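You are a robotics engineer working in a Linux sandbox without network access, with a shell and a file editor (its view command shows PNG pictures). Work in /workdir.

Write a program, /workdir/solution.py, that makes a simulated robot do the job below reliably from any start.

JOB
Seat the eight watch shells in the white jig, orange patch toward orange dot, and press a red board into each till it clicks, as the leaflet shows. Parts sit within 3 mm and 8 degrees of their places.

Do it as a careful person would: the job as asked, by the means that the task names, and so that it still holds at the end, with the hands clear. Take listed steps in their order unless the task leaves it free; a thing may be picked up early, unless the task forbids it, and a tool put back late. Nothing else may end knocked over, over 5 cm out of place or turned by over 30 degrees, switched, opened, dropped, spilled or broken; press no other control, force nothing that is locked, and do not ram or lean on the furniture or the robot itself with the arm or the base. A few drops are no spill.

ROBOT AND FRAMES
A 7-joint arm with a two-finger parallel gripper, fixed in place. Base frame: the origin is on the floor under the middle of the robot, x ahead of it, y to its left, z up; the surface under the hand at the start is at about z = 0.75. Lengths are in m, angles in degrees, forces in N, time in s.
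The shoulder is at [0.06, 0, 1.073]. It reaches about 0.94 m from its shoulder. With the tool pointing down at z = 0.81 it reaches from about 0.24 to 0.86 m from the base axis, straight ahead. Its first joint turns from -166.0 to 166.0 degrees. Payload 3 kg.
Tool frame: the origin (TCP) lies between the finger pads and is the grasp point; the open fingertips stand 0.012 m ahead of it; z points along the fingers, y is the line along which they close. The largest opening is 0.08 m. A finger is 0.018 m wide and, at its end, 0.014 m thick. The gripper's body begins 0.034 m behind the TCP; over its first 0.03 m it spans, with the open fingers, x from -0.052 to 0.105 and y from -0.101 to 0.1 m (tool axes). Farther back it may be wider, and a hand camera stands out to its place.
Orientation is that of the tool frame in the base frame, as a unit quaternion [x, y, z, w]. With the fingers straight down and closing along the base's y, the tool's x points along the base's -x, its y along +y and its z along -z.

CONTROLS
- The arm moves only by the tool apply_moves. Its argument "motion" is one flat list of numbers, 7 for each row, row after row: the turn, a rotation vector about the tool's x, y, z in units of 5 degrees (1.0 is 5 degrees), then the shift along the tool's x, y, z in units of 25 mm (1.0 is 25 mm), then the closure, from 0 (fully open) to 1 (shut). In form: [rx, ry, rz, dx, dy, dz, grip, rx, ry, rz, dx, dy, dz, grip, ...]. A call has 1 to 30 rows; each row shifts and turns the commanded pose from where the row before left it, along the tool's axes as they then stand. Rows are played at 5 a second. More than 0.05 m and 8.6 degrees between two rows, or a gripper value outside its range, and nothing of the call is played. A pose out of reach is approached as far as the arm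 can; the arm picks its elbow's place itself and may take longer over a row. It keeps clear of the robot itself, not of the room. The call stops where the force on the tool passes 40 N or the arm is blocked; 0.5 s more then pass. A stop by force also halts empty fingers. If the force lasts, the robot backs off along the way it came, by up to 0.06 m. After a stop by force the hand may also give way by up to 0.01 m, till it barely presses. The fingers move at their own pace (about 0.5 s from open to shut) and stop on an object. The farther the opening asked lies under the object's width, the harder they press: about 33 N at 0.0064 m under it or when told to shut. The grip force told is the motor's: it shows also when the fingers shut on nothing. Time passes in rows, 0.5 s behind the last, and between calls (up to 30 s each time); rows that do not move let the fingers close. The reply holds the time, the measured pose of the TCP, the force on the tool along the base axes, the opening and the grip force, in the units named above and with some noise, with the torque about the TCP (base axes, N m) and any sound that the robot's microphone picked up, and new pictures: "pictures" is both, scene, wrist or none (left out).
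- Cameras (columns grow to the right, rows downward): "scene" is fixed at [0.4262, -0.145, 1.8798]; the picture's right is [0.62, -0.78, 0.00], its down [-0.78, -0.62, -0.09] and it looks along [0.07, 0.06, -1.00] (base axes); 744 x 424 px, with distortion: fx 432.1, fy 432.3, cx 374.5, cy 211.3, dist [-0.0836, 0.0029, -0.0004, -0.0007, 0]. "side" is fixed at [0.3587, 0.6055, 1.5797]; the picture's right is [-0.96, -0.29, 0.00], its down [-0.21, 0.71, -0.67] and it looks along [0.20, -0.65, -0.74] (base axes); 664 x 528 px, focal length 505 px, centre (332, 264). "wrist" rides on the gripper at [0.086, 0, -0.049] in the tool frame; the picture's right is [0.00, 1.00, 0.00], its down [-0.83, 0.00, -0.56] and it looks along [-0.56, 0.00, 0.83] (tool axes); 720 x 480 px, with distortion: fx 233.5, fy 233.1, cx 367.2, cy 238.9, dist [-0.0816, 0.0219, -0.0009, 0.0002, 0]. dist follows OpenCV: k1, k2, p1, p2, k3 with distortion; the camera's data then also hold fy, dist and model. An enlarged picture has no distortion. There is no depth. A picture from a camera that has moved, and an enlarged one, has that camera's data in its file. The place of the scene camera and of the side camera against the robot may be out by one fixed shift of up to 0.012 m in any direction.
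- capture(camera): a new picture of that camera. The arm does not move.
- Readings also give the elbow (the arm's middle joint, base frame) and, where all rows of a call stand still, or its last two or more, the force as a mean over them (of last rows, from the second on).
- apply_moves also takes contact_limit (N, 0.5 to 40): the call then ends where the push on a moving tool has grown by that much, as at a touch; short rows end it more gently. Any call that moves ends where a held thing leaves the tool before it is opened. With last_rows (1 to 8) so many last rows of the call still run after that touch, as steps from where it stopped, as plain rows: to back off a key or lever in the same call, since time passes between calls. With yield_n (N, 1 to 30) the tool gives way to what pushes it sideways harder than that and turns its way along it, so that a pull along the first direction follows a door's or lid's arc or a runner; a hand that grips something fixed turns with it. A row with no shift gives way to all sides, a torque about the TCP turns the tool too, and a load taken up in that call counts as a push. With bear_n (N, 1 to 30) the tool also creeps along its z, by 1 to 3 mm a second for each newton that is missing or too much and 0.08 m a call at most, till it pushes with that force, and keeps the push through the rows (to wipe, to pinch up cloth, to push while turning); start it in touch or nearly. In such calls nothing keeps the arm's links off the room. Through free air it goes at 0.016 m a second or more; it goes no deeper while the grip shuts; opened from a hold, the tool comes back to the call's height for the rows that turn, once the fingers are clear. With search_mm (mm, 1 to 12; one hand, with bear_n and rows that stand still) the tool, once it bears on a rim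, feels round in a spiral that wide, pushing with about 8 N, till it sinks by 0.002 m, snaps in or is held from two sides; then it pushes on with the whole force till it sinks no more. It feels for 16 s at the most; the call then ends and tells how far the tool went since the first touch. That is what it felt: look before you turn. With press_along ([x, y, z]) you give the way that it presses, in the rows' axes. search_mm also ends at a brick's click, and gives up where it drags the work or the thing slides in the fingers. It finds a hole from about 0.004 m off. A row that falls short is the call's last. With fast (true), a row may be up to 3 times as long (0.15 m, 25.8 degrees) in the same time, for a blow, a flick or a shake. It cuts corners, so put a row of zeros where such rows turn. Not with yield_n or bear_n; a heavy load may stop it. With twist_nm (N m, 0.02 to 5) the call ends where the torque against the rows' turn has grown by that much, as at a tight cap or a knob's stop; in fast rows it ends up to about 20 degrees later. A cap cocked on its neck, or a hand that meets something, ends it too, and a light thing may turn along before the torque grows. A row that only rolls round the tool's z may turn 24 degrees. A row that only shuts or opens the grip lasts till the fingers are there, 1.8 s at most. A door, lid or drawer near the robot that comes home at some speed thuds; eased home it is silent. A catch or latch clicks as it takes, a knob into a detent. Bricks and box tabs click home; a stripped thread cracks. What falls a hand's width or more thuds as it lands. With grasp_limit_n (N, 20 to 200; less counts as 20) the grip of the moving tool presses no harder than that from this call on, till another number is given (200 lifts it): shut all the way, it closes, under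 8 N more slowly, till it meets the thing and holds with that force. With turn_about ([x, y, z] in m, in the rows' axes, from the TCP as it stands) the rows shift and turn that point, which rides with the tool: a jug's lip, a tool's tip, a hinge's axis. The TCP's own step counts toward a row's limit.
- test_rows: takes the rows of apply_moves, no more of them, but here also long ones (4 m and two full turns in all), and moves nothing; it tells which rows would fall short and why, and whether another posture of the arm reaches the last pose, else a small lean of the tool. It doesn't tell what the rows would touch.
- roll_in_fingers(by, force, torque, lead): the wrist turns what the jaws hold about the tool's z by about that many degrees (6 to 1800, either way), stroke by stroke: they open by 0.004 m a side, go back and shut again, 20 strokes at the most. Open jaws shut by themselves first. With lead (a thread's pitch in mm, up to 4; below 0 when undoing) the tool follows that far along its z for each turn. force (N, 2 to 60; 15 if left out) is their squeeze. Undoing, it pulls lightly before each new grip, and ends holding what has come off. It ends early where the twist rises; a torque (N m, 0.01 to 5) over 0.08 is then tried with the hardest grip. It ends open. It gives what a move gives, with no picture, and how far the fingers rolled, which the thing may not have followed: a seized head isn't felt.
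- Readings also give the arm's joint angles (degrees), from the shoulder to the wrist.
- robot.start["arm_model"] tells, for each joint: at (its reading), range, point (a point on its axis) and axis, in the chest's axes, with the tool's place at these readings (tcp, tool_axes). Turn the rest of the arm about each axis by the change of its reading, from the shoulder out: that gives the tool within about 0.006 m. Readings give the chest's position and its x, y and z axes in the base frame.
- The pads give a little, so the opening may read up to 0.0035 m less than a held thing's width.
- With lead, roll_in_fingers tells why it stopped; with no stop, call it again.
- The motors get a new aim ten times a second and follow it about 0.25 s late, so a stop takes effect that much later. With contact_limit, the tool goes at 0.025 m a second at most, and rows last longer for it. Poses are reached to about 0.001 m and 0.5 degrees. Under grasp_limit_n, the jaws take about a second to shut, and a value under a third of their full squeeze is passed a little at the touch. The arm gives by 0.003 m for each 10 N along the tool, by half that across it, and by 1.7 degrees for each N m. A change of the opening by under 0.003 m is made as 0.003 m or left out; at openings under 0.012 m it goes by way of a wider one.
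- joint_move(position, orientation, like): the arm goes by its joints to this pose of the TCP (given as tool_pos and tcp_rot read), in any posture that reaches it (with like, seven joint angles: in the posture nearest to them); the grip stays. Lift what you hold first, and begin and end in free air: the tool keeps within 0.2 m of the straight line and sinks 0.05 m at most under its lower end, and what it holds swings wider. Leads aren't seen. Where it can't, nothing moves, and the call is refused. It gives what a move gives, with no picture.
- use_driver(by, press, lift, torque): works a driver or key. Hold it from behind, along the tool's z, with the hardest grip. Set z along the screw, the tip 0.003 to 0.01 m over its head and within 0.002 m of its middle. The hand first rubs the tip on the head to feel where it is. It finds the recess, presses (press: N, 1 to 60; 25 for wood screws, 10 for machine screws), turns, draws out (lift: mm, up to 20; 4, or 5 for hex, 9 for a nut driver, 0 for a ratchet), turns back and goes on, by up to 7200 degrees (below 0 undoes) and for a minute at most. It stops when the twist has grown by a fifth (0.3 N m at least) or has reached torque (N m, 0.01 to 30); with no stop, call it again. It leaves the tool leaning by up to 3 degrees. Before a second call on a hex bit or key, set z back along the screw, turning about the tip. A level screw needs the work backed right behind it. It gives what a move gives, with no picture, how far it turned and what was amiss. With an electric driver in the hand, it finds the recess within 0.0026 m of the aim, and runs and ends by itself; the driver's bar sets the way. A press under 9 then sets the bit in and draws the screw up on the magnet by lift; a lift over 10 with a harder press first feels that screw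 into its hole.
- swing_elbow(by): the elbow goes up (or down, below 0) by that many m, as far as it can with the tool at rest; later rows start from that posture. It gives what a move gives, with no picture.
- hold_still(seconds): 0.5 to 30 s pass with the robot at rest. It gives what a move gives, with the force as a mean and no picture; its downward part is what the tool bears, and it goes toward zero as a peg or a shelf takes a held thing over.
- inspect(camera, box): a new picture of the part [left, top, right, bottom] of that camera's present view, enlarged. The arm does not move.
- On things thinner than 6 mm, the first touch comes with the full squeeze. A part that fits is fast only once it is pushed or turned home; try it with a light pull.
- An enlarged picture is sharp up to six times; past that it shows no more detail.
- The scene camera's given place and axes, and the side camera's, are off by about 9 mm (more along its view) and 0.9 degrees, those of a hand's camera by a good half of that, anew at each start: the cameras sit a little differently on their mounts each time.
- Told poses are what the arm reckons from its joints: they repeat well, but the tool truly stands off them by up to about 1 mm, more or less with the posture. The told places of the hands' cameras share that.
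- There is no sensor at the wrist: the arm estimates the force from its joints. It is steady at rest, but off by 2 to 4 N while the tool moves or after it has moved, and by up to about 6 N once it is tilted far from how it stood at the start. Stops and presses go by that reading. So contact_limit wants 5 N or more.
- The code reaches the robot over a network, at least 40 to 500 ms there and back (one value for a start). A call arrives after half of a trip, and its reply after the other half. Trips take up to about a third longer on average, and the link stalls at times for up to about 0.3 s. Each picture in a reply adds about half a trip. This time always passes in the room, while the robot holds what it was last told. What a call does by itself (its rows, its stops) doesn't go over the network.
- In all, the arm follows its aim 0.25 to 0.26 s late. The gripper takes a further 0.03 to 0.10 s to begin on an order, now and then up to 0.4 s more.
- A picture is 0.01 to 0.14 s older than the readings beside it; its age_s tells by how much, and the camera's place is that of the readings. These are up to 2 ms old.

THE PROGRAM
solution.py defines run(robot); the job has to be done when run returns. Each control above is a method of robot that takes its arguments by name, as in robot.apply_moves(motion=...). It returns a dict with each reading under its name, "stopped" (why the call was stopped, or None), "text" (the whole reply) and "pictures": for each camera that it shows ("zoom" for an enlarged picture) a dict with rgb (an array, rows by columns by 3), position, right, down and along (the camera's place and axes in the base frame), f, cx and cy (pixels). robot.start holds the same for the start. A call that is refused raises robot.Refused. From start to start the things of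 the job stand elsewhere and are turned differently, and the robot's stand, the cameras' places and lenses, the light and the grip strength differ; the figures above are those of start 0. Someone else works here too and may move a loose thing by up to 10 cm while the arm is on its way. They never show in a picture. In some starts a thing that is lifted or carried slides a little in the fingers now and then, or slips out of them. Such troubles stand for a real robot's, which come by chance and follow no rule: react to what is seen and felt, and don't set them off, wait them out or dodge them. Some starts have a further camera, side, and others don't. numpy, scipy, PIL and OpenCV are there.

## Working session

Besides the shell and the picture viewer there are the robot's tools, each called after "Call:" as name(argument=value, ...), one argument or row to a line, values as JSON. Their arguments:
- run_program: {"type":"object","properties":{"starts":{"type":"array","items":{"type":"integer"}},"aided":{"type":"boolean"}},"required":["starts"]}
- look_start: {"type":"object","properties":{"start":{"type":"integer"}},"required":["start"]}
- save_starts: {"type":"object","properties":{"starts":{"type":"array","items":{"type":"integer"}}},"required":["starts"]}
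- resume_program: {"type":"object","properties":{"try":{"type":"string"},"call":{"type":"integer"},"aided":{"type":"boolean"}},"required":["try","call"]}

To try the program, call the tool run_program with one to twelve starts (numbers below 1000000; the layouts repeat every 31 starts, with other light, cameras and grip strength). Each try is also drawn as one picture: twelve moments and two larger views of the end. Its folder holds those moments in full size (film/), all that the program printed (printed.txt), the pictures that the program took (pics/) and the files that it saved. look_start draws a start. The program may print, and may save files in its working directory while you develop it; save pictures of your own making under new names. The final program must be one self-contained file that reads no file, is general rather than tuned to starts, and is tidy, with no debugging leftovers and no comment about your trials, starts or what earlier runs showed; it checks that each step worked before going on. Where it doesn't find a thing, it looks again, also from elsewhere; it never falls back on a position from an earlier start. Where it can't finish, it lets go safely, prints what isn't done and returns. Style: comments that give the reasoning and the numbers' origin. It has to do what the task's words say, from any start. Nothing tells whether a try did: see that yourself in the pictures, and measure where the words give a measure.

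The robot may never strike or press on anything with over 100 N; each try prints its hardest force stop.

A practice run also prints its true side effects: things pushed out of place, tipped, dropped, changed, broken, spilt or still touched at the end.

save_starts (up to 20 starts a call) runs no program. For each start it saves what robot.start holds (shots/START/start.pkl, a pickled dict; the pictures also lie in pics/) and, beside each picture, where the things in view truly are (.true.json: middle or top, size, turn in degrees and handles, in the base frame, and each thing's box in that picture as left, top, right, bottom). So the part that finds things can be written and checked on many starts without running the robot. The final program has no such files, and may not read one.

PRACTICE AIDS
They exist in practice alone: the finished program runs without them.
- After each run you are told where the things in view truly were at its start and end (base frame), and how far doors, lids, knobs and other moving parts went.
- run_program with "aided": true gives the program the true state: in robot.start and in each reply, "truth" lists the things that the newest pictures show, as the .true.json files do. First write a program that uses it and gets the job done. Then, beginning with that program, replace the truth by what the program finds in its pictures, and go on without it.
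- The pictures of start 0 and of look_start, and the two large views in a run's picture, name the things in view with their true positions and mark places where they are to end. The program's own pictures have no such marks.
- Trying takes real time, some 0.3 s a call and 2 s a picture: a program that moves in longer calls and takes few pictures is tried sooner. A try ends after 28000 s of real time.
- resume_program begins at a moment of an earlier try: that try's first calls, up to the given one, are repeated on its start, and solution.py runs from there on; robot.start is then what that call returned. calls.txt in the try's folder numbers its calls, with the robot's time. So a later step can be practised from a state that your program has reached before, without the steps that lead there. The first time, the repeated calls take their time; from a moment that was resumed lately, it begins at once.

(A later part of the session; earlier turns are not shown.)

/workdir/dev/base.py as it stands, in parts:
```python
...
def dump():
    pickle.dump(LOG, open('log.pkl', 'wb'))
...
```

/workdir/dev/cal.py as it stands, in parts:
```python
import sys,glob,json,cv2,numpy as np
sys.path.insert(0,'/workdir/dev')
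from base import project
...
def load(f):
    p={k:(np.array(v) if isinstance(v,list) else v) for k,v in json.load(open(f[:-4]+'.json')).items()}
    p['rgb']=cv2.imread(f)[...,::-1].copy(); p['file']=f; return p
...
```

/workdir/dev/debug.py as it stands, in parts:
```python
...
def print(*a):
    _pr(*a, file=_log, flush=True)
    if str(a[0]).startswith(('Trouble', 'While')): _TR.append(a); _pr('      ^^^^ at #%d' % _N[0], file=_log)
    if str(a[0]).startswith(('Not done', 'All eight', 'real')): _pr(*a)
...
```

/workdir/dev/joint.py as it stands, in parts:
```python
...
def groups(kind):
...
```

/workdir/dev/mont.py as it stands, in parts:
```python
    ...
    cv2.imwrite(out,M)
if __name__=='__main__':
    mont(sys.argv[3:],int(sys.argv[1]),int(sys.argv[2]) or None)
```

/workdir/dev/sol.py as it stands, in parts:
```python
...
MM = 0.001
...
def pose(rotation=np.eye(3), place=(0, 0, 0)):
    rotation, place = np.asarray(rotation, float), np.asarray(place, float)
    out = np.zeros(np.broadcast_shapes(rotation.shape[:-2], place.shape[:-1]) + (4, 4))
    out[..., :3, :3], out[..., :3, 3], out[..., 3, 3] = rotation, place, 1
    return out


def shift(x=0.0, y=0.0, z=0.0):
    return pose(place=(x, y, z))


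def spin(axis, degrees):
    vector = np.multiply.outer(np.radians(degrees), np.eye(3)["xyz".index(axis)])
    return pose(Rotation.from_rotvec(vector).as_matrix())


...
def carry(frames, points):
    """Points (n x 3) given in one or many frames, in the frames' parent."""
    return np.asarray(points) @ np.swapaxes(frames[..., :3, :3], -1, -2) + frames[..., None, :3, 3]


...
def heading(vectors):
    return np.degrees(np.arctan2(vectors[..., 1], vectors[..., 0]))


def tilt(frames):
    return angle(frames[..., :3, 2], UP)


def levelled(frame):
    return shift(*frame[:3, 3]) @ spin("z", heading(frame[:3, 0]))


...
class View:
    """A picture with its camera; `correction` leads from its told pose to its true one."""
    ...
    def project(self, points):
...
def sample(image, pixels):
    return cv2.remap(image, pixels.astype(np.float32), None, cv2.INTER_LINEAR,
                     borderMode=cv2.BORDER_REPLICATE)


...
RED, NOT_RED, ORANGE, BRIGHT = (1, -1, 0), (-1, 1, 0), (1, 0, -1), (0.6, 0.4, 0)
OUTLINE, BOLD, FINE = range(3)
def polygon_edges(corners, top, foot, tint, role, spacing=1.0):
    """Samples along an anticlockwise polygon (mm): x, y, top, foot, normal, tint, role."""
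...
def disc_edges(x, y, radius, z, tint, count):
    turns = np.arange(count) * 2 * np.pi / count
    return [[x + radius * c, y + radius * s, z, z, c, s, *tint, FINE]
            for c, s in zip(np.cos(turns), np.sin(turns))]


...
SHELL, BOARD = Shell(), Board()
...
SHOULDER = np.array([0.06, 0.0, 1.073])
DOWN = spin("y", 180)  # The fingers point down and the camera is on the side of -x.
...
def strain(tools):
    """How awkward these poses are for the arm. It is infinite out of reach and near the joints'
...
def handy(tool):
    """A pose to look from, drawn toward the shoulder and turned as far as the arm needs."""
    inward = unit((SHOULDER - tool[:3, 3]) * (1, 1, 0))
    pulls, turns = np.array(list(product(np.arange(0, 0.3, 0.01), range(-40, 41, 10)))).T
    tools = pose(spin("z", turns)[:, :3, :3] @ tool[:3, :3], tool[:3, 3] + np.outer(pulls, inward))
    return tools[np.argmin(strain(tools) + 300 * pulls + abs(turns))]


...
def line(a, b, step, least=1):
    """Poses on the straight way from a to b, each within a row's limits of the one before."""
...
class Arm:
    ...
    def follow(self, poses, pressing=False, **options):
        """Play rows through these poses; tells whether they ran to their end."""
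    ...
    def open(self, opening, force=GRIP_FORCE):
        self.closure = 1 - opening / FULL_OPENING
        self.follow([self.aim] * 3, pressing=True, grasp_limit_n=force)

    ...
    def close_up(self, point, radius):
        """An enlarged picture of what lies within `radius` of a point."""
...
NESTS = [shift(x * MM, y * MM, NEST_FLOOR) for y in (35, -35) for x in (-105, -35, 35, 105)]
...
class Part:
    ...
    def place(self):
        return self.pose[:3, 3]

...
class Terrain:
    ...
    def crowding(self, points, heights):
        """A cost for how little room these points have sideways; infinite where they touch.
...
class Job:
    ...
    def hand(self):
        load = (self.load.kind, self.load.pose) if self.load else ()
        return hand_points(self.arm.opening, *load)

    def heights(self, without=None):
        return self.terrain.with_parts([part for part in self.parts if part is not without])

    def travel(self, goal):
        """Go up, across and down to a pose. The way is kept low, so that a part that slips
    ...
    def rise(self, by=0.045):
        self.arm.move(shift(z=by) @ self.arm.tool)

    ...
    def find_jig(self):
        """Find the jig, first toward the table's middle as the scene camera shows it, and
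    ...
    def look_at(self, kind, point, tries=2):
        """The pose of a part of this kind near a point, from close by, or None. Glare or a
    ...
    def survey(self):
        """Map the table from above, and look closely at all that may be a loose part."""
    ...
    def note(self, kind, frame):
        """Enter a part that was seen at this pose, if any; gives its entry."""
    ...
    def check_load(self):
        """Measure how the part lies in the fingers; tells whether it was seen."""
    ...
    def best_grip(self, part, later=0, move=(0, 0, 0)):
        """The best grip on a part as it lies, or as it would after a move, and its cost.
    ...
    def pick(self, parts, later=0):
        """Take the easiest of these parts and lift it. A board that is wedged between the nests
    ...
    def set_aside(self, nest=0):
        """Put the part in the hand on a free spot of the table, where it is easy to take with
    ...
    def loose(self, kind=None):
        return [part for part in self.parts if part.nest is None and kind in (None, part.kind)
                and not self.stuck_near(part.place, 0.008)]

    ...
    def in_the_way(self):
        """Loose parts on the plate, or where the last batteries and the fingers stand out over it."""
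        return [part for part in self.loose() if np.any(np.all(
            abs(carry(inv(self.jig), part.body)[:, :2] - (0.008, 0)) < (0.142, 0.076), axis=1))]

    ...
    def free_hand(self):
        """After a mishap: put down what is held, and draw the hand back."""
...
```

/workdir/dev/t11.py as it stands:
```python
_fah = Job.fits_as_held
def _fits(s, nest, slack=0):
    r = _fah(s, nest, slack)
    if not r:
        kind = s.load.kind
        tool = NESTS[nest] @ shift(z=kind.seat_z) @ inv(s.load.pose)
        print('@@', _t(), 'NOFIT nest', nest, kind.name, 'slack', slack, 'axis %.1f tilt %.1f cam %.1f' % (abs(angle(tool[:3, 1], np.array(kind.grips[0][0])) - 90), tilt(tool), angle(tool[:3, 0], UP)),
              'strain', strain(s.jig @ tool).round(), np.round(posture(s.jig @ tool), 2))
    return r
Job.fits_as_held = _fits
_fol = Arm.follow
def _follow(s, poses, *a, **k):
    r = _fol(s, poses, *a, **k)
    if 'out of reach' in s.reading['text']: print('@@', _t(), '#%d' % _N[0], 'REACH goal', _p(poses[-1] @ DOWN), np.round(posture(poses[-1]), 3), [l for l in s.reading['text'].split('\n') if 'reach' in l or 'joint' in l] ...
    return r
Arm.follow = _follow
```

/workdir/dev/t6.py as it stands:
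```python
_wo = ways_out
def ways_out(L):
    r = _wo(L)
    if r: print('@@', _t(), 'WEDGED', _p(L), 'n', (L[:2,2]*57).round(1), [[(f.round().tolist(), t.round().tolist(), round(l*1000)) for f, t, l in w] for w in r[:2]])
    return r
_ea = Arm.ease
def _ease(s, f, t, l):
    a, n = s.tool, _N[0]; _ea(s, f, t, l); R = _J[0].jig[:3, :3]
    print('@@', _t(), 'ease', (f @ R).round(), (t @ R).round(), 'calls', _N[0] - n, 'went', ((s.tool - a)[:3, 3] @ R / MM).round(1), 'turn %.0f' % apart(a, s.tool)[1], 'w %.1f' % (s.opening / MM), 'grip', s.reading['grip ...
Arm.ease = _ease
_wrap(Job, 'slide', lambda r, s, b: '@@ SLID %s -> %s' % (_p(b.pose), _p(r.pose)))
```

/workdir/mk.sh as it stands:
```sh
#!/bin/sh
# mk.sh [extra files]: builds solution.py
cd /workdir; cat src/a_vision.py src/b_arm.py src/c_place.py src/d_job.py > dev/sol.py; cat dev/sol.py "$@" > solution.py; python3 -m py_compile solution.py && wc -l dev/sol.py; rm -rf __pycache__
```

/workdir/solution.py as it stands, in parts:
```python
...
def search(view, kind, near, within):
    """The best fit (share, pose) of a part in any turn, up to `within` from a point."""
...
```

View /workdir/runs/043_start403/film.png

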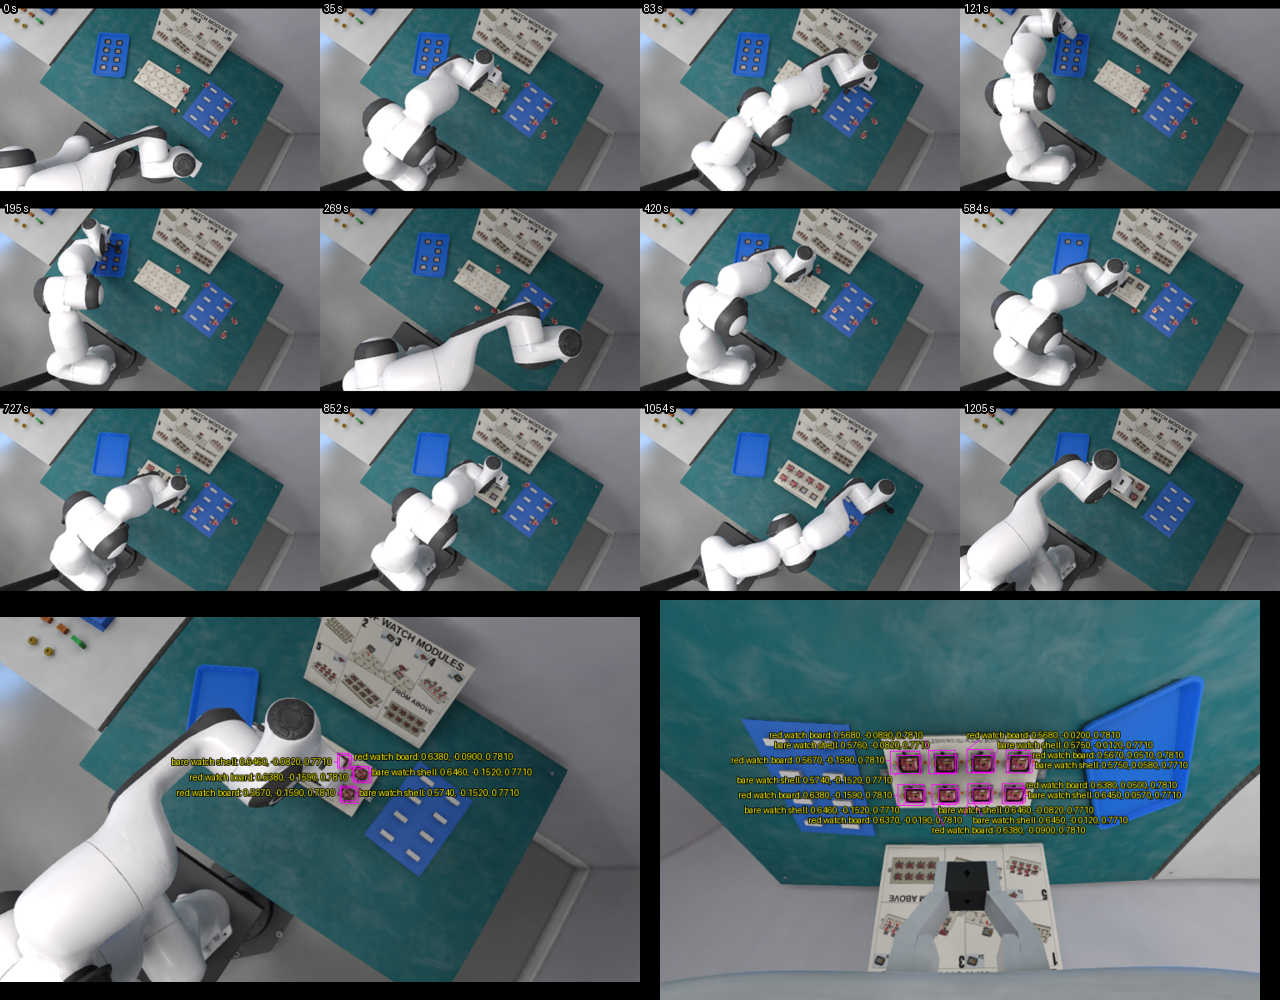

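```bash
cd /workdir; cp solution.py dev/solution_043.py; ls runs/041_start357; grep -n -E "Trouble|While|\^\^\^" runs/041_start357/log.txt | cut -c1-200 | head; sed -n 1,200p runs/041_start357/log.txt | cut -c1-200 | tail -42; cat runs/041_start357/printed.txt | tail -8
```

```text
calls.txt
film.png
log.txt
map1.png
map2.png
printed.txt
readings.txt
solution.py
survey1.pkl
survey2.pkl
35:Trouble: stopped in row 6: the held thing left the tool; the commanded pose is now the measured one.
36:      ^^^^ at #70
  77.3 #41    look_at board near [ 0.688 -0.039  0.756]: [687.9 -39.8 750. ] yaw 16.1 tilt 0.2 share 0.79
  80.2 #43    look_at board near [0.708 0.047 0.756]: [714.6  46.4 750.2] yaw 150.4 tilt 0.2 share 0.83
  86.0 #45    look_at shell near [0.511 0.457 0.756]: [511.  456.2 753.8] yaw -68.4 tilt 0.3 share 0.98
  88.6 #47    look_at shell near [0.459 0.433 0.756]: [460.  433.6 753.6] yaw -65.7 tilt 0.4 share 0.99
  91.4 #49    look_at shell near [0.429 0.503 0.756]: [429.8 501.1 753.7] yaw -58.8 tilt 0.3 share 0.99
  93.9 #51    look_at shell near [0.481 0.525 0.756]: [480.9 523.8 753.7] yaw 103.2 tilt 0.2 share 0.98
  96.6 #53    look_at shell near [0.533 0.547 0.756]: [532.2 546.5 753.7] yaw -77.0 tilt 0.1 share 1.00
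  99.1 #55    look_at shell near [0.585 0.571 0.756]: [583.4 569.  753.6] yaw -67.7 tilt 0.3 share 0.99
 101.7 #57    look_at shell near [0.615 0.503 0.756]: [613.4 501.4 753.4] yaw -56.6 tilt 0.5 share 0.99
 104.3 #59    look_at shell near [0.563 0.479 0.756]: [562.  478.6 753.6] yaw 117.5 tilt 0.4 share 0.99
 104.3 #59    survey SURVEY blue ['[520.9 495.8 749.6] yaw 25.5 tilt 0.0', '[ 572.9 -198.1  749.6] yaw 179.6 tilt 0.0'] leaflet [[0.805, 0.354, 0.75], [0.791, -0.076, 0.75]] parts Counter({'board': 8,
 113.5 #62    look_again board: [714.7  46.3 749.8] yaw 150.5 tilt 0.3 share 0.82 | vs guess [-0.2  0.  -0.4] yaw 0.1 tilt 0.3
 119.9 #65    feel left [ 0.3 -0.3  0.7] F [0.4, -0.8, 0.9] 
 124.0 #67    feel left [0.2 0.4 0.1] F [1.6, -1.1, -0.6] 
 125.2 #68    pick held [28.3 -0.4 24.4] yaw -86.9 tilt 18.4 w 2.8 joints [8.9, 39.5, -1.6, 100.2, -11.3, 48.7, -51.0]
 125.2 #69    look_again board: [710.1  50.  778. ] yaw 150.8 tilt 15.8 share 0.77 | vs guess [-0.8 -0.4  0.4] yaw 0.5 tilt 1.2
 125.2 #69 set_aside > ASIDE
 127.2 #70    follow stopped=stopped in row 6: the held thing left the tool; the commanded pose is now the measured one heard=None F [1.8, -0.1, 1.9] at [0.6617, 0.0702, 0.8327] j [11.1, 33.0, -3.4, 1
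Trouble: stopped in row 6: the held thing left the tool; the commanded pose is now the measured one.
      ^^^^ at #70
 128.6 #71 fill > ======== shell 0
 151.8 #82    look_at board near [ 0.468 -0.157  0.756]: [ 461.9 -158.7  762. ] yaw -7.3 tilt 0.2 share 0.83
 155.5 #85    look_at board near [ 0.536 -0.225  0.756]: [ 535.7 -228.2  762.2] yaw 114.2 tilt 21.5 share 0.81
 159.5 #88    look_at board near [ 0.602 -0.291  0.756]: [ 602.5 -286.5  758.5] yaw -117.1 tilt 16.1 share 0.88
 162.9 #90    look_at board near [ 0.732 -0.213  0.756]: [ 737.5 -211.6  750.4] yaw 151.3 tilt 0.3 share 0.81
 165.5 #92    look_at board near [ 0.826 -0.258  0.756]: [ 832.4 -256.3  750.4] yaw -92.0 tilt 0.4 share 0.86
 168.4 #94    look_at board near [ 0.758 -0.335  0.756]: [ 765.1 -338.3  749.5] yaw 104.5 tilt 0.2 share 0.83
 173.1 #96    look_at board near [ 0.686 -0.035  0.756]: [687.7 -39.4 750. ] yaw 16.2 tilt 0.2 share 0.79
 181.8 #100    look_at board near [0.728 0.091 0.756]: None share 0.33
 190.0 #104    look_at shell near [0.708 0.099 0.756]: None share 0.40
 195.8 #106    look_at shell near [0.563 0.479 0.756]: [562.1 478.7 753.8] yaw 117.5 tilt 0.2 share 1.00
 198.3 #108    look_at shell near [0.511 0.457 0.756]: [510.9 456.1 753.7] yaw -68.4 tilt 0.4 share 0.99
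 200.9 #110    look_at shell near [0.459 0.435 0.756]: [459.7 433.4 753.7] yaw -65.8 tilt 0.3 share 0.99
 203.5 #112    look_at shell near [0.429 0.503 0.756]: [429.7 501.3 753.8] yaw -58.8 tilt 0.3 share 0.99
 206.0 #114    look_at shell near [0.481 0.525 0.756]: [481.2 523.9 753.6] yaw 103.2 tilt 0.3 share 0.99
 208.6 #116    look_at shell near [0.533 0.549 0.756]: [532.  546.4 753.9] yaw -77.0 tilt 0.3 share 0.97
 211.2 #118    look_at shell near [0.585 0.571 0.756]: [583.4 569.1 753.8] yaw -67.7 tilt 0.3 share 0.99
 213.7 #120    look_at shell near [0.615 0.503 0.756]: [613.1 501.4 753.7] yaw -56.6 tilt 0.3 share 1.00
 213.7 #120    survey SURVEY blue ['[520.5 495.9 749.6] yaw 25.3 tilt 0.0', '[ 572.1 -198.2  749.6] yaw 179.7 tilt 0.0'] leaflet [[0.806, 0.359, 0.75], [0.791, -0.07, 0.75]] parts Counter({'shell': 8,
 223.2 #124    look_again shell: [531.8 546.2 753.6] yaw -76.9 tilt 0.1 share 1.00 | vs guess [ 0.2 -0.2 -0.3] yaw 0.1 tilt 0.3
 228.8 #127    feel left [0.5 0.3 0.5] F [-0.4, 0.0, 2.2] 
 232.1 #129    feel left [ 0.6 -0.2  1.2] F [-1.7, -1.0, -0.2] 
  File "solution.py", line 1602, in g
    r = f(*a, **k)
  File "solution.py", line 1513, in fill
    self.pick(choice, self.grip_costs_at(kind, nest, detour))
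    ~~~~~~~~~^^^^^^^^^^^^^^^^^^^^^^^^^^^^^^^^^^^^^^^^^^^^^^^^
  File "solution.py", line 1604, in g
    s = after(r, *a, **k)
TypeError: <lambda>() takes 3 positional arguments but 4 were given
```

```bash
cd /workdir && cat > dev/t12.py <<'EOF'


# ---- practice: how do parts land?
def _run(robot):
    rng = np.random.default_rng(int(abs(robot.start['tool_pos'][0]) * 1e4))
    job = Job(robot); arm = job.arm
    job.find_jig(); job.survey()
    for _ in range(len(job.in_the_way())):
        job.pick(job.in_the_way()); job.check_load(); job.set_aside()
    names = {SHELL: 'bare watch shell', BOARD: 'red watch board'}
    odd = 0
    for n in range(34):
        kind = SHELL if n % 4 == 3 else BOARD
        try:
            far = sorted(job.loose(kind), key=lambda p: -norm(p.place - job.jig[:3, 3]) + 0.15 * rng.random())
            far = [p for p in far if job.best_grip(p)[1] < 150 and not (kind is BOARD and ways_out(inv(job.jig) @ p.pose))]
            if not far: continue
            part = far[0]; src = part.place.copy()
            job.pick([part]); job.check_load()
            nest = int(rng.integers(8))
            if norm(src - job.jig[:3, 3]) < 0.16:
                goal = job.jig @ shift((0.3 if kind is BOARD else -0.3) + rng.uniform(-.05, .05), rng.uniform(-0.1, 0.03), 0.05) @ inv(job.load.pose)
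            else:
                goal = shift(z=0.055) @ job.jig @ NESTS[nest] @ inv(job.load.pose)
            if not np.isfinite(strain(goal)):
                job.set_aside(); continue
            rows = []
            arm.run_through = lambda corners, step=0.035: rows.extend(row for a, b in zip([arm.aim, *corners], corners) for row in line(a, b, step))
            re = arm.raise_elbow; arm.raise_elbow = lambda: None
            job.travel(goal); del arm.run_through; del arm.raise_elbow
            k = int(rng.integers(3, len(rows) - 1)); rows = rows[:k + 4]
            if len(rows) > 28:
                arm.follow(rows[:-20]); k -= len(rows) - 20; rows = rows[-20:]
            motion = []
            for i, (a, b) in enumerate(zip([arm.aim] + rows, rows)):
                step = inv(a) @ b
                motion += [*Rotation.from_matrix(step[:3, :3]).as_rotvec(degrees=True) / 5, *step[:3, 3] / 0.025, 1 if i < k else 1 - (arm.opening + 0.012) / 0.08]
            arm.closure = motion[-1]
            arm.reading = robot.apply_moves(motion=[float(v) for v in motion]); arm.aim = arm.tool
            drop = (rows[min(k, len(rows) - 1)] @ job.load.pose)[:3, 3]; job.load = None
            job.rise(0.03)
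            job.travel(handy(shift(*drop[:2], 0.75 + 0.2) @ levelled(arm.tool @ DOWN) @ shift(*-(levelled(arm.tool @ DOWN) @ np.eye(4))[:3, 3] * 0) @ DOWN) if False else handy(pose((levelled(arm.tool @ DOWN) @ DOWN)[:3, :3], (*drop[:2], 0.95))))
            r = robot.capture(camera='wrist'); truth = r['truth']; truth = truth['things'] if isinstance(truth, dict) else truth
            known = [p.place for p in job.parts if p.kind is kind] + getattr(job, 'odd', [])
            new = [t for t in truth if t['name'] == names[kind] and all(norm(np.array(t['centre'])[:2] - p[:2]) > 0.016 for p in known)]
            if not new: print('@@ DROP', kind.name, 'unseen'); job.survey(); continue
            t = min(new, key=lambda t: norm(np.array(t['centre']) - drop)); c = np.array(t['centre'])
            print('@@ DROP', kind.name, 'h %.0f' % ((drop[2] - 0.75) * 1000), 'tilt', t['tilt'], 'moved %.0f' % (norm((c - drop)[:2]) * 1000), 'at', ((inv(job.jig) @ (*c, 1))[:3] * 1000).round(), 'foot', t['foot_top_z'])
            if t['tilt'] > 40:
                odd += 1; job.odd = getattr(job, 'odd', []) + [c]; views = []
                arm.open(0.08)
                for yaw in (0, 90, 180, 270):
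                    tool = shift(*c[:2], 0.756) @ spin('z', yaw + heading(c - SHOULDER)) @ DOWN @ shift(0, 0, -0.12)
                    if np.isfinite(strain(tool)) and np.isfinite(job.terrain.crowding(carry(tool, job.hand()), job.heights())):
                        job.travel(tool); v = arm.close_up(c, 0.04); d = dict(v.__dict__); d['rgb'] = cv2.imencode('.png', np.uint8(v.rgb))[1]; d['fingers'] = np.packbits(v.fingers > 0.5); views.append(d)
                _pk.dump(dict(truth=t, views=views), open('odd%d.pkl' % odd, 'wb'))
            else:
                f = job.look_at(kind, np.r_[c[:2], t['foot_top_z'][0] + 0.005])
                if f is None: print('@@ NOT FOUND'); job.odd = getattr(job, 'odd', []) + [c]
                else: job.note(kind, f).nest = None
        except (Trouble, robot.Refused) as e:
            print('Trouble', e); job.free_hand(); job.survey()
EOF
./mk.sh dev/debug.py dev/t6.py dev/t11.py dev/t12.py
```

```text
1582 dev/sol.py
```

Call:
run_program(
  starts=[1,2],
  aided=true,
)

```text
start 1: the program ran to its end; ended at 1802 s after 862 calls; force stops 0; side effects: none; picture: runs/044_start1/film.png
truly, at the start (base frame, m): bare watch shell middle [0.542, 0.483, 0.759], turned -106.0 degrees; bare watch shell middle [0.512, 0.415, 0.759], turned -113.0 degrees; bare watch shell middle [0.593, 0.46, 0.759], turned 56.0 degrees; bare watch shell middle [0.563, 0.392, 0.759], turned -116.0 degrees; bare watch shell middle [0.644, 0.438, 0.759], turned -125.0 degrees; bare watch shell middle [0.614, 0.37, 0.759], turned 70.0 degrees; bare watch shell middle [0.695, 0.415, 0.759], turned -115.0 degrees; bare watch shell middle [0.666, 0.347, 0.759], turned -104.0 degrees; red watch board middle [0.472, -0.222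, 0.761], turned 15.0 degrees; red watch board middle [0.84, -0.28, 0.761], turned 73.0 degrees; red watch board middle [0.484, -0.009, 0.761], turned -16.0 degrees; red watch board middle [0.636, -0.15, 0.762], turned 78.0 degrees; red watch board middle [0.75, -0.065, 0.761], turned 47.0 degrees; red watch board middle [0.506, -0.103, 0.766], turned -162.0 degrees; red watch board middle [0.743, -0.387, 0.762], turned -15.0 degrees; red watch board middle [0.529, -0.344, 0.77], turned -132.0 degrees
truly, at the end (base frame, m): bare watch shell middle [0.551, 0.187, 0.772], turned -139.0 degrees; bare watch shell middle [0.576, 0.282, 0.755], turned -102.0 degrees; bare watch shell middle [0.627, 0.261, 0.755], turned -39.0 degrees; bare watch shell middle [0.58, 0.089, 0.773], turned -110.0 degrees; bare watch shell middle [0.646, 0.066, 0.774], turned -86.0 degrees; bare watch shell middle [0.614, 0.37, 0.759], turned 70.0 degrees; bare watch shell middle [0.618, 0.252, 0.764], turned -99.0 degrees; bare watch shell middle [0.658, 0.207, 0.763], turned -90.0 degrees; red watch board middle [0.571, -0.038, 0.778], turned 62.0 degrees; red watch board middle [0.799, -0.164, 0.769], turned 130.0 degrees; red watch board middle [0.638, 0.124, 0.778], turned -61.0 degrees; red watch board middle [0.635, 0.006, 0.778], turned -79.0 degrees; red watch board middle [0.583, -0.146, 0.751], turned -37.0 degrees; red watch board middle [0.557, -0.144, 0.753], turned 70.0 degrees; red watch board middle [0.539, -0.129, 0.751], turned 54.0 degrees; red watch board middle [0.639, 0.025, 0.777], turned 171.0 degrees
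real 1889 cpu 121 troubles 3

start 2: the program ran to its end; ended at 1638 s after 880 calls; force stops 0; side effects: none; picture: runs/044_start2/film.png
truly, at the start (base frame, m): bare watch shell middle [0.492, 0.37, 0.759], turned -68.0 degrees; bare watch shell middle [0.511, 0.299, 0.759], turned -75.0 degrees; bare watch shell middle [0.546, 0.384, 0.759], turned 94.0 degrees; bare watch shell middle [0.566, 0.313, 0.759], turned -77.0 degrees; bare watch shell middle [0.601, 0.399, 0.759], turned -86.0 degrees; bare watch shell middle [0.62, 0.328, 0.759], turned 109.0 degrees; bare watch shell middle [0.655, 0.413, 0.759], turned -77.0 degrees; bare watch shell middle [0.674, 0.342, 0.759], turned -65.0 degrees; red watch board middle [0.807, -0.421, 0.761], turned 76.0 degrees; red watch board middle [0.529, -0.073, 0.761], turned -155.0 degrees; red watch board middle [0.643, -0.136, 0.762], turned -37.0 degrees; red watch board middle [0.728, -0.165, 0.763], turned -32.0 degrees; red watch board middle [0.558, 0.033, 0.767], turned 30.0 degrees; red watch board middle [0.52, -0.235, 0.761], turned 53.0 degrees; red watch board middle [0.697, -0.328, 0.765], turned -21.0 degrees; red watch board middle [0.676, -0.008, 0.773], turned 157.0 degrees
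truly, at the end (base frame, m): bare watch shell middle [0.556, 0.082, 0.761], turned -19.0 degrees; bare watch shell middle [0.562, 0.297, 0.759], turned 44.0 degrees; bare watch shell middle [0.653, 0.15, 0.772], turned -12.0 degrees; bare watch shell middle [0.6, 0.231, 0.755], turned -81.0 degrees; bare watch shell middle [0.632, 0.251, 0.766], turned -72.0 degrees; bare watch shell middle [0.62, 0.328, 0.759], turned 109.0 degrees; bare watch shell middle [0.698, 0.157, 0.771], turned -126.0 degrees; bare watch shell middle [0.679, 0.067, 0.769], turned 59.0 degrees; red watch board middle [0.585, -0.002, 0.782], turned -166.0 degrees; red watch board middle [0.688, 0.096, 0.782], turned -93.0 degrees; red watch board middle [0.66, -0.006, 0.78], turned -79.0 degrees; red watch board middle [0.584, -0.122, 0.761], turned -177.0 degrees; red watch board middle [0.519, -0.038, 0.761], turned -45.0 degrees; red watch board middle [0.654, -0.004, 0.776], turned -136.0 degrees; red watch board middle [0.625, 0.028, 0.778], turned -73.0 degrees; red watch board middle [0.591, 0.057, 0.776], turned -58.0 degrees
real 1853 cpu 56 troubles 0
```

```bash
cd /workdir; for d in runs/044_start*; do echo "== $d"; ls $d | tr '\n' ' '; echo; grep -E '^@@ (DROP|NOT)|Trouble' $d/log.txt | cut -c1-150; done; md5sum solution.py dev/solution_043.py
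```

```text
== runs/044_start1
calls.txt film film.png log.txt map1.png map2.png map3.png map4.png map5.png map6.png odd1.pkl odd2.pkl odd3.pkl odd4.pkl odd5.pkl odd6.pkl pics printed.txt readings.txt solution.py survey1.pkl survey2.pkl survey3.pkl survey4.pkl survey5.pkl survey6.pkl 
@@ DROP board h 56 tilt 14 moved 32 at [388. 123.   8.] foot [0.753, 0.787]
@@ DROP board h 53 tilt 43 moved 33 at [217. 188.   7.] foot [0.744, 0.794]
@@ DROP board h 66 tilt 0 moved 63 at [28. 29. 15.] foot [0.766, 0.787]
@@ DROP shell h 60 tilt 0 moved 12 at [-208.   17.   -7.] foot [0.75, 0.759]
@@ DROP board unseen
@@ DROP shell h 57 tilt 20 moved 23 at [-134.  -59.   10.] foot [0.762, 0.781]
@@ DROP board h 53 tilt 33 moved 43 at [ 149. -118.    3.] foot [0.74, 0.791]
@@ NOT FOUND
@@ DROP board h 56 tilt 0 moved 10 at [ 97. 121.  -1.] foot [0.75, 0.771]
@@ DROP board h 62 tilt 0 moved 99 at [153. -35.  11.] foot [0.762, 0.783]
@@ DROP shell h 64 tilt 1 moved 20 at [-13.  36.  12.] foot [0.769, 0.779]
Trouble the board is no longer where it was
@@ DROP board h 57 tilt 64 moved 31 at [141. -62.  20.] foot [0.754, 0.81]
@@ DROP shell unseen
@@ DROP board h 55 tilt 55 moved 29 at [ 82. -42.  20.] foot [0.757, 0.808]
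Trouble the board is no longer where it was
@@ DROP board h 53 tilt 27 moved 14 at [ 106. -100.    5.] foot [0.744, 0.789]
@@ DROP shell h 71 tilt 7 moved 6 at [-36. -29.  11.] foot [0.766, 0.78]
@@ DROP board h 51 tilt 11 moved 19 at [103. -40.  19.] foot [0.764, 0.797]
@@ DROP board h 59 tilt 0 moved 8 at [ 163. -103.   -1.] foot [0.75, 0.771]
Trouble the hand touched something on its way to the board
@@ DROP shell h 48 tilt 0 moved 30 at [-322.  -84.   -3.] foot [0.754, 0.763]
@@ DROP board h 64 tilt 12 moved 18 at [-71.  28.  16.] foot [0.762, 0.795]
@@ DROP board h 57 tilt 9 moved 13 at [254. -13.   6.] foot [0.754, 0.782]
@@ DROP shell h 66 tilt 30 moved 27 at [-154.   48.    1.] foot [0.75, 0.777]
@@ DROP board h 60 tilt 156 moved 67 at [196. -30. -11.] foot [0.731, 0.771]
@@ DROP board h 55 tilt 156 moved 51 at [195. -55.  -9.] foot [0.731, 0.775]
@@ DROP shell h 54 tilt 0 moved 18 at [-229.  -34.   -7.] foot [0.75, 0.759]
@@ DROP board h 56 tilt 12 moved 14 at [ 284. -114.    0.] foot [0.746, 0.778]
@@ DROP board h 66 tilt 155 moved 62 at [182. -72. -11.] foot [0.73, 0.773]
== runs/044_start2
calls.txt film film.png log.txt map1.png odd1.pkl odd2.pkl odd3.pkl odd4.pkl odd5.pkl pics printed.txt readings.txt solution.py survey1.pkl 
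@@ DROP board h 55 tilt 9 moved 93 at [450. 131.  -1.] foot [0.748, 0.775]
@@ DROP board h 54 tilt 13 moved 28 at [395. 110.   5.] foot [0.749, 0.784]
@@ DROP board h 67 tilt 9 moved 19 at [ 29. -39.  16.] foot [0.763, 0.793]
@@ DROP shell h 69 tilt 17 moved 73 at [ -28. -104.   -1.] foot [0.75, 0.772]
@@ DROP board h 62 tilt 18 moved 25 at [30.  2. 14.] foot [0.756, 0.795]
@@ DROP board h 53 tilt 20 moved 41 at [364. 101.   5.] foot [0.747, 0.788]
@@ DROP board h 71 tilt 75 moved 36 at [ 62. -59.  20.] foot [0.755, 0.809]
@@ DROP shell h 60 tilt 16 moved 11 at [-92.  -8.  10.] foot [0.762, 0.782]
@@ DROP shell h 60 tilt 0 moved 21 at [-103.   37.    9.] foot [0.766, 0.775]
@@ DROP board h 55 tilt 33 moved 65 at [169. -58.   3.] foot [0.739, 0.791]
@@ DROP board h 49 tilt 0 moved 32 at [  66. -126.   -1.] foot [0.75, 0.771]
@@ DROP shell h 68 tilt 173 moved 47 at [-13.  20.   7.] foot [0.762, 0.777]
@@ DROP board h 67 tilt 12 moved 31 at [-49. -39.  17.] foot [0.763, 0.794]
@@ DROP board h 49 tilt 0 moved 22 at [  96. -124.   -1.] foot [0.75, 0.771]
@@ DROP shell h 48 tilt 0 moved 31 at [-244.  -88.   -3.] foot [0.754, 0.763]
@@ DROP board h 51 tilt 55 moved 7 at [157. -94.   8.] foot [0.743, 0.797]
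@@ DROP board h 56 tilt 0 moved 58 at [176. -76.  -1.] foot [0.75, 0.771]
@@ DROP board h 51 tilt 21 moved 35 at [131. -97.   7.] foot [0.749, 0.788]
@@ DROP shell h 52 tilt 44 moved 21 at [-197.  -28.    4.] foot [0.75, 0.783]
@@ DROP board h 63 tilt 27 moved 54 at [60.  0. 18.] foot [0.757, 0.804]
@@ DROP shell h 48 tilt 0 moved 22 at [-177.  -60.   -7.] foot [0.75, 0.759]
@@ DROP board h 71 tilt 8 moved 10 at [-42.  28.  20.] foot [0.768, 0.797]
@@ DROP board h 71 tilt 24 moved 47 at [ -3. -69.  14.] foot [0.753, 0.798]
@@ DROP board h 58 tilt 10 moved 49 at [209. -11.  -0.] foot [0.747, 0.777]
@@ DROP shell h 50 tilt 180 moved 52 at [-243.  -98.   -3.] foot [0.754, 0.763]
de74ac253d42f4270bc5c41a34112362  solution.py
c68dbe830002c8267a1a56659736c786  dev/solution_043.py
```

```bash
cd /workdir && cp dev/solution_043.py solution.py; for r in 025 026 027 028 029 030 031 032 033 034 035 036 037 038 039 040 041 042 043; do n=$(ls -d runs/${r}_* 2>/dev/null | wc -l); s=$(cat runs/${r}_*/log.txt 2>/dev/null | grep -cE "^Trouble.*(held thing left|slipped)"); p=$(cat runs/${r}_*/printed.txt 2>/dev/null | grep -cE "^Trouble.*(held thing left|slipped)"); echo "$r tries $n slips $s $p"; done; python3 - <<'EOF'
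import glob,re
for f in sorted(glob.glob('/workdir/runs/0[23]*_start*/log.txt')+glob.glob('/workdir/runs/04[0-3]_start*/log.txt')):
    L=open(f).read().split('\n')
    for i,l in enumerate(L):
        if l.startswith('Trouble') and ('held thing left' in l or 'slipped' in l):
            ctx=[x for x in L[max(0,i-6):i] if 'pick held' in x or 'follow stopped' in x or 'look_again' in x]
            kind='shell' if any('look_again shell' in x for x in ctx[-2:]) else 'board'
            m=[re.search(r'stopped in row (\d+).* at (\[[^\]]*\])',x) for x in ctx]; m=[x for x in m if x]
            pk=[float(x.split()[0]) for x in L[:i] if 'pick held' in x]
            t=[float(x.split()[0]) for x in ctx if 'follow stopped' in x]
            print(f.split('/')[3],kind,m[-1].groups() if m else '', 'dt %.1f'%(t[-1]-pk[-1]) if t and pk else '')
EOF
```

```text
025 tries 12 slips 0 0
026 tries 4 slips 1 0
027 tries 12 slips 5 0
028 tries 1 slips 0 0
029 tries 1 slips 0 0
030 tries 6 slips 0 0
031 tries 1 slips 0 0
032 tries 4 slips 0 0
033 tries 4 slips 0 0
034 tries 2 slips 0 0
035 tries 2 slips 1 0
036 tries 2 slips 1 0
037 tries 2 slips 2 0
038 tries 12 slips 0 5
039 tries 12 slips 0 6
040 tries 4 slips 0 0
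041 tries 12 slips 1 0
042 tries 4 slips 0 0
043 tries 12 slips 0 2
022_start167 board ('5', '[0.5653, -0.1283, 0.8013]') 
024_start74 board ('1', '[0.5551, -0.1445, 0.7889]') 
026_start2 board ('13', '[0.613, 0.0168, 0.8341]') dt 3.6
027_start12 board ('5', '[0.5266, -0.0581, 0.8231]') dt 2.2
027_start2 board ('3', '[0.5214, -0.287, 0.8043]') dt 87.6
027_start8 shell ('15', '[0.6582, 0.0711, 0.8267]') dt 4.1
027_start8 board ('3', '[0.5496, 0.1538, 0.8072]') dt 36.1
027_start8 board ('6', '[0.5315, -0.283, 0.821]') dt 2.2
035_start4 board ('16', '[0.7036, -0.1993, 0.8397]') dt 14.8
036_start4 board ('15', '[0.769, -0.3257, 0.8491]') dt 8.2
037_start4 board ('9', '[0.5394, -0.1358, 0.8261]') dt 2.7
037_start4 board ('11', '[0.6916, -0.1626, 0.834]') dt 3.0
041_start357 board ('6', '[0.6617, 0.0702, 0.8327]') dt 2.0
```

```bash
cd /workdir && cat > dev/odd.py <<'EOF'
import sys, glob, pickle, numpy as np, cv2
sys.path.insert(0, '/workdir/dev')
import sol as S
def load(f):
    d = pickle.load(open(f, 'rb')); vs = []
    for x in d['views']:
        v = S.View.__new__(S.View); v.__dict__.update(x)
        v.rgb = np.float32(cv2.imdecode(x['rgb'], 1)); v.fingers = np.float32(np.unpackbits(x['fingers'])[:v.rgb.shape[0]*v.rgb.shape[1]].reshape(v.rgb.shape[:2])); vs.append(v)
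    return d['truth'], vs
if __name__ == '__main__':
    rows = []
    for f in sorted(glob.glob(sys.argv[1])):
        t, vs = load(f); print(f, t, len(vs))
        ims = [cv2.resize(np.uint8(v.rgb[..., ::-1]), (300, 200), interpolation=cv2.INTER_AREA) for v in vs[:2]] + [np.zeros((200, 300, 3), np.uint8)] * (2 - len(vs[:2]))
        im = np.hstack(ims); cv2.putText(im, f.split('_')[-1] + ' %d' % t['tilt'], (3, 14), 0, 0.45, (0, 255, 255)); rows.append(im)
    if len(rows) % 2: rows.append(rows[0] * 0)
    cv2.imwrite('/workdir/dev/x.png', np.vstack([np.hstack(rows[i:i + 2]) for i in range(0, len(rows), 2)]))
EOF
python3 dev/odd.py 'runs/044_*/odd*.pkl' | cut -c1-220
```

```text
runs/044_start1/odd1.pkl {'name': 'red watch board', 'centre': [0.799, -0.164, 0.769], 'size': [0.047, 0.041, 0.021], 'yaw': 130.0, 'tilt': 43, 'foot_top_z': [0.744, 0.794]} 2
runs/044_start1/odd2.pkl {'name': 'red watch board', 'centre': [0.549, -0.088, 0.782], 'size': [0.047, 0.041, 0.021], 'yaw': -77.0, 'tilt': 64, 'foot_top_z': [0.754, 0.81]} 4
runs/044_start1/odd3.pkl {'name': 'red watch board', 'centre': [0.568, -0.029, 0.782], 'size': [0.047, 0.041, 0.021], 'yaw': 62.0, 'tilt': 55, 'foot_top_z': [0.757, 0.808]} 4
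runs/044_start1/odd4.pkl {'name': 'red watch board', 'centre': [0.581, -0.143, 0.751], 'size': [0.047, 0.041, 0.021], 'yaw': -45.0, 'tilt': 156, 'foot_top_z': [0.731, 0.771]} 4
runs/044_start1/odd5.pkl {'name': 'red watch board', 'centre': [0.556, -0.142, 0.753], 'size': [0.047, 0.041, 0.021], 'yaw': 72.0, 'tilt': 156, 'foot_top_z': [0.731, 0.775]} 4
runs/044_start1/odd6.pkl {'name': 'red watch board', 'centre': [0.539, -0.129, 0.751], 'size': [0.047, 0.041, 0.021], 'yaw': 54.0, 'tilt': 155, 'foot_top_z': [0.73, 0.773]} 4
runs/044_start2/odd1.pkl {'name': 'red watch board', 'centre': [0.601, -0.008, 0.782], 'size': [0.047, 0.041, 0.021], 'yaw': -157.0, 'tilt': 75, 'foot_top_z': [0.755, 0.809]} 4
runs/044_start2/odd2.pkl {'name': 'bare watch shell', 'centre': [0.68, 0.067, 0.769], 'size': [0.039, 0.033, 0.009], 'yaw': 88.0, 'tilt': 173, 'foot_top_z': [0.762, 0.777]} 4
runs/044_start2/odd3.pkl {'name': 'red watch board', 'centre': [0.566, -0.103, 0.77], 'size': [0.047, 0.041, 0.021], 'yaw': -129.0, 'tilt': 55, 'foot_top_z': [0.743, 0.797]} 4
runs/044_start2/odd4.pkl {'name': 'bare watch shell', 'centre': [0.632, 0.251, 0.766], 'size': [0.039, 0.033, 0.009], 'yaw': -72.0, 'tilt': 44, 'foot_top_z': [0.75, 0.783]} 4
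runs/044_start2/odd5.pkl {'name': 'bare watch shell', 'centre': [0.562, 0.297, 0.759], 'size': [0.039, 0.033, 0.009], 'yaw': 44.0, 'tilt': 180, 'foot_top_z': [0.754, 0.763]} 4
```

View /workdir/dev/x.png

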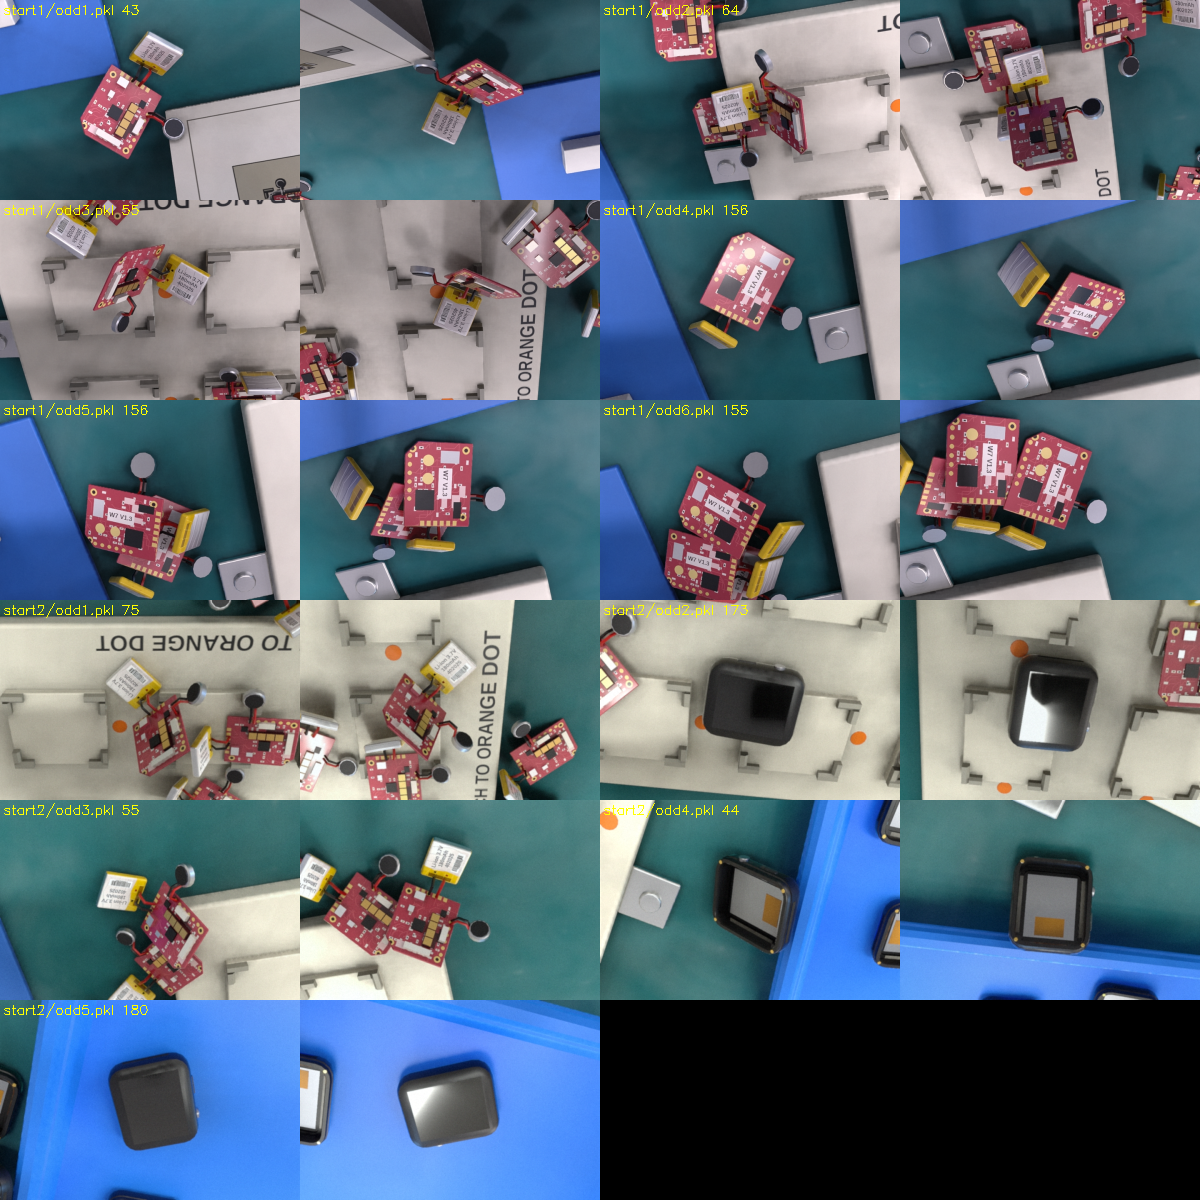

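```bash
cd /workdir && cat > dev/ub.py <<'EOF'
import sys; sys.path.insert(0, '/workdir/dev')
from odd import *
from sol import *
np.set_printoptions(suppress=True, precision=2)
class Back(Kind):
    edges = np.array(polygon_edges([(-15.83, -8.0), (-11.0, -12.83), (15.83, -12.83), (15.83, 12.83), (-15.83, 12.83)], 0, -0.5, RED, BOLD, 1.2)
       + disc_edges(-13.2, 10.23, 1.46, 0, NOT_RED, 12) + disc_edges(12.23, -10.2, 1.46, 0, NOT_RED, 12))
    mark = np.zeros(3), RED, 9 * MM
    def hidden(self, p, n, e): return np.zeros(len(p), bool)
B = Back()
t, vs = load('/workdir/runs/044_start1/odd4.pkl')
ims = []
for v in vs:
    s, f = search(v, B, np.array(t['centre']) * (1, 1, 0) + (0, 0, 0.757), 0.025)
    print(round(s, 2), f[:3, 3] * 1000, heading(f[:3, 0]).round(1), tilt(f).round(1), (f[2, :3]).round(2))
    g = np.dstack(np.meshgrid(np.arange(-18, 18, 0.06) * MM, np.arange(15, -15, -0.06) * MM, [0.0]))
    im = np.uint8(sample(v.rgb, v.project(carry(f, g)))[..., ::-1]).copy()
    for x in range(-15, 16, 5): cv2.line(im, (int((x + 18) / 0.06), 0), (int((x + 18) / 0.06), 12), (0, 255, 255)); cv2.putText(im, str(x), (int((x + 18) / 0.06) + 2, 22), 0, 0.4, (0, 255, 255))
    for y in range(-10, 11, 5): cv2.line(im, (0, int((15 - y) / 0.06)), (12, int((15 - y) / 0.06)), (0, 255, 255)); cv2.putText(im, str(y), (13, int((15 - y) / 0.06) + 4), 0, 0.4, (0, 255, 255))
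    ims.append(im)
cv2.imwrite('/workdir/dev/x.png', np.vstack([np.hstack(ims[:2]), np.hstack(ims[2:])]))
EOF
python3 dev/ub.py
```

```text
0.89 [ 568.09 -140.22  758.91] -44.9 25.1 [ 0.42 -0.06  0.91]
0.73 [ 567.37 -137.56  753.4 ] -47.6 28.5 [0.48 0.01 0.88]
0.87 [ 568.41 -140.65  758.22] -44.9 24.0 [ 0.4  -0.04  0.91]
0.87 [ 568.63 -140.76  757.98] -44.9 23.8 [ 0.4  -0.04  0.91]
```

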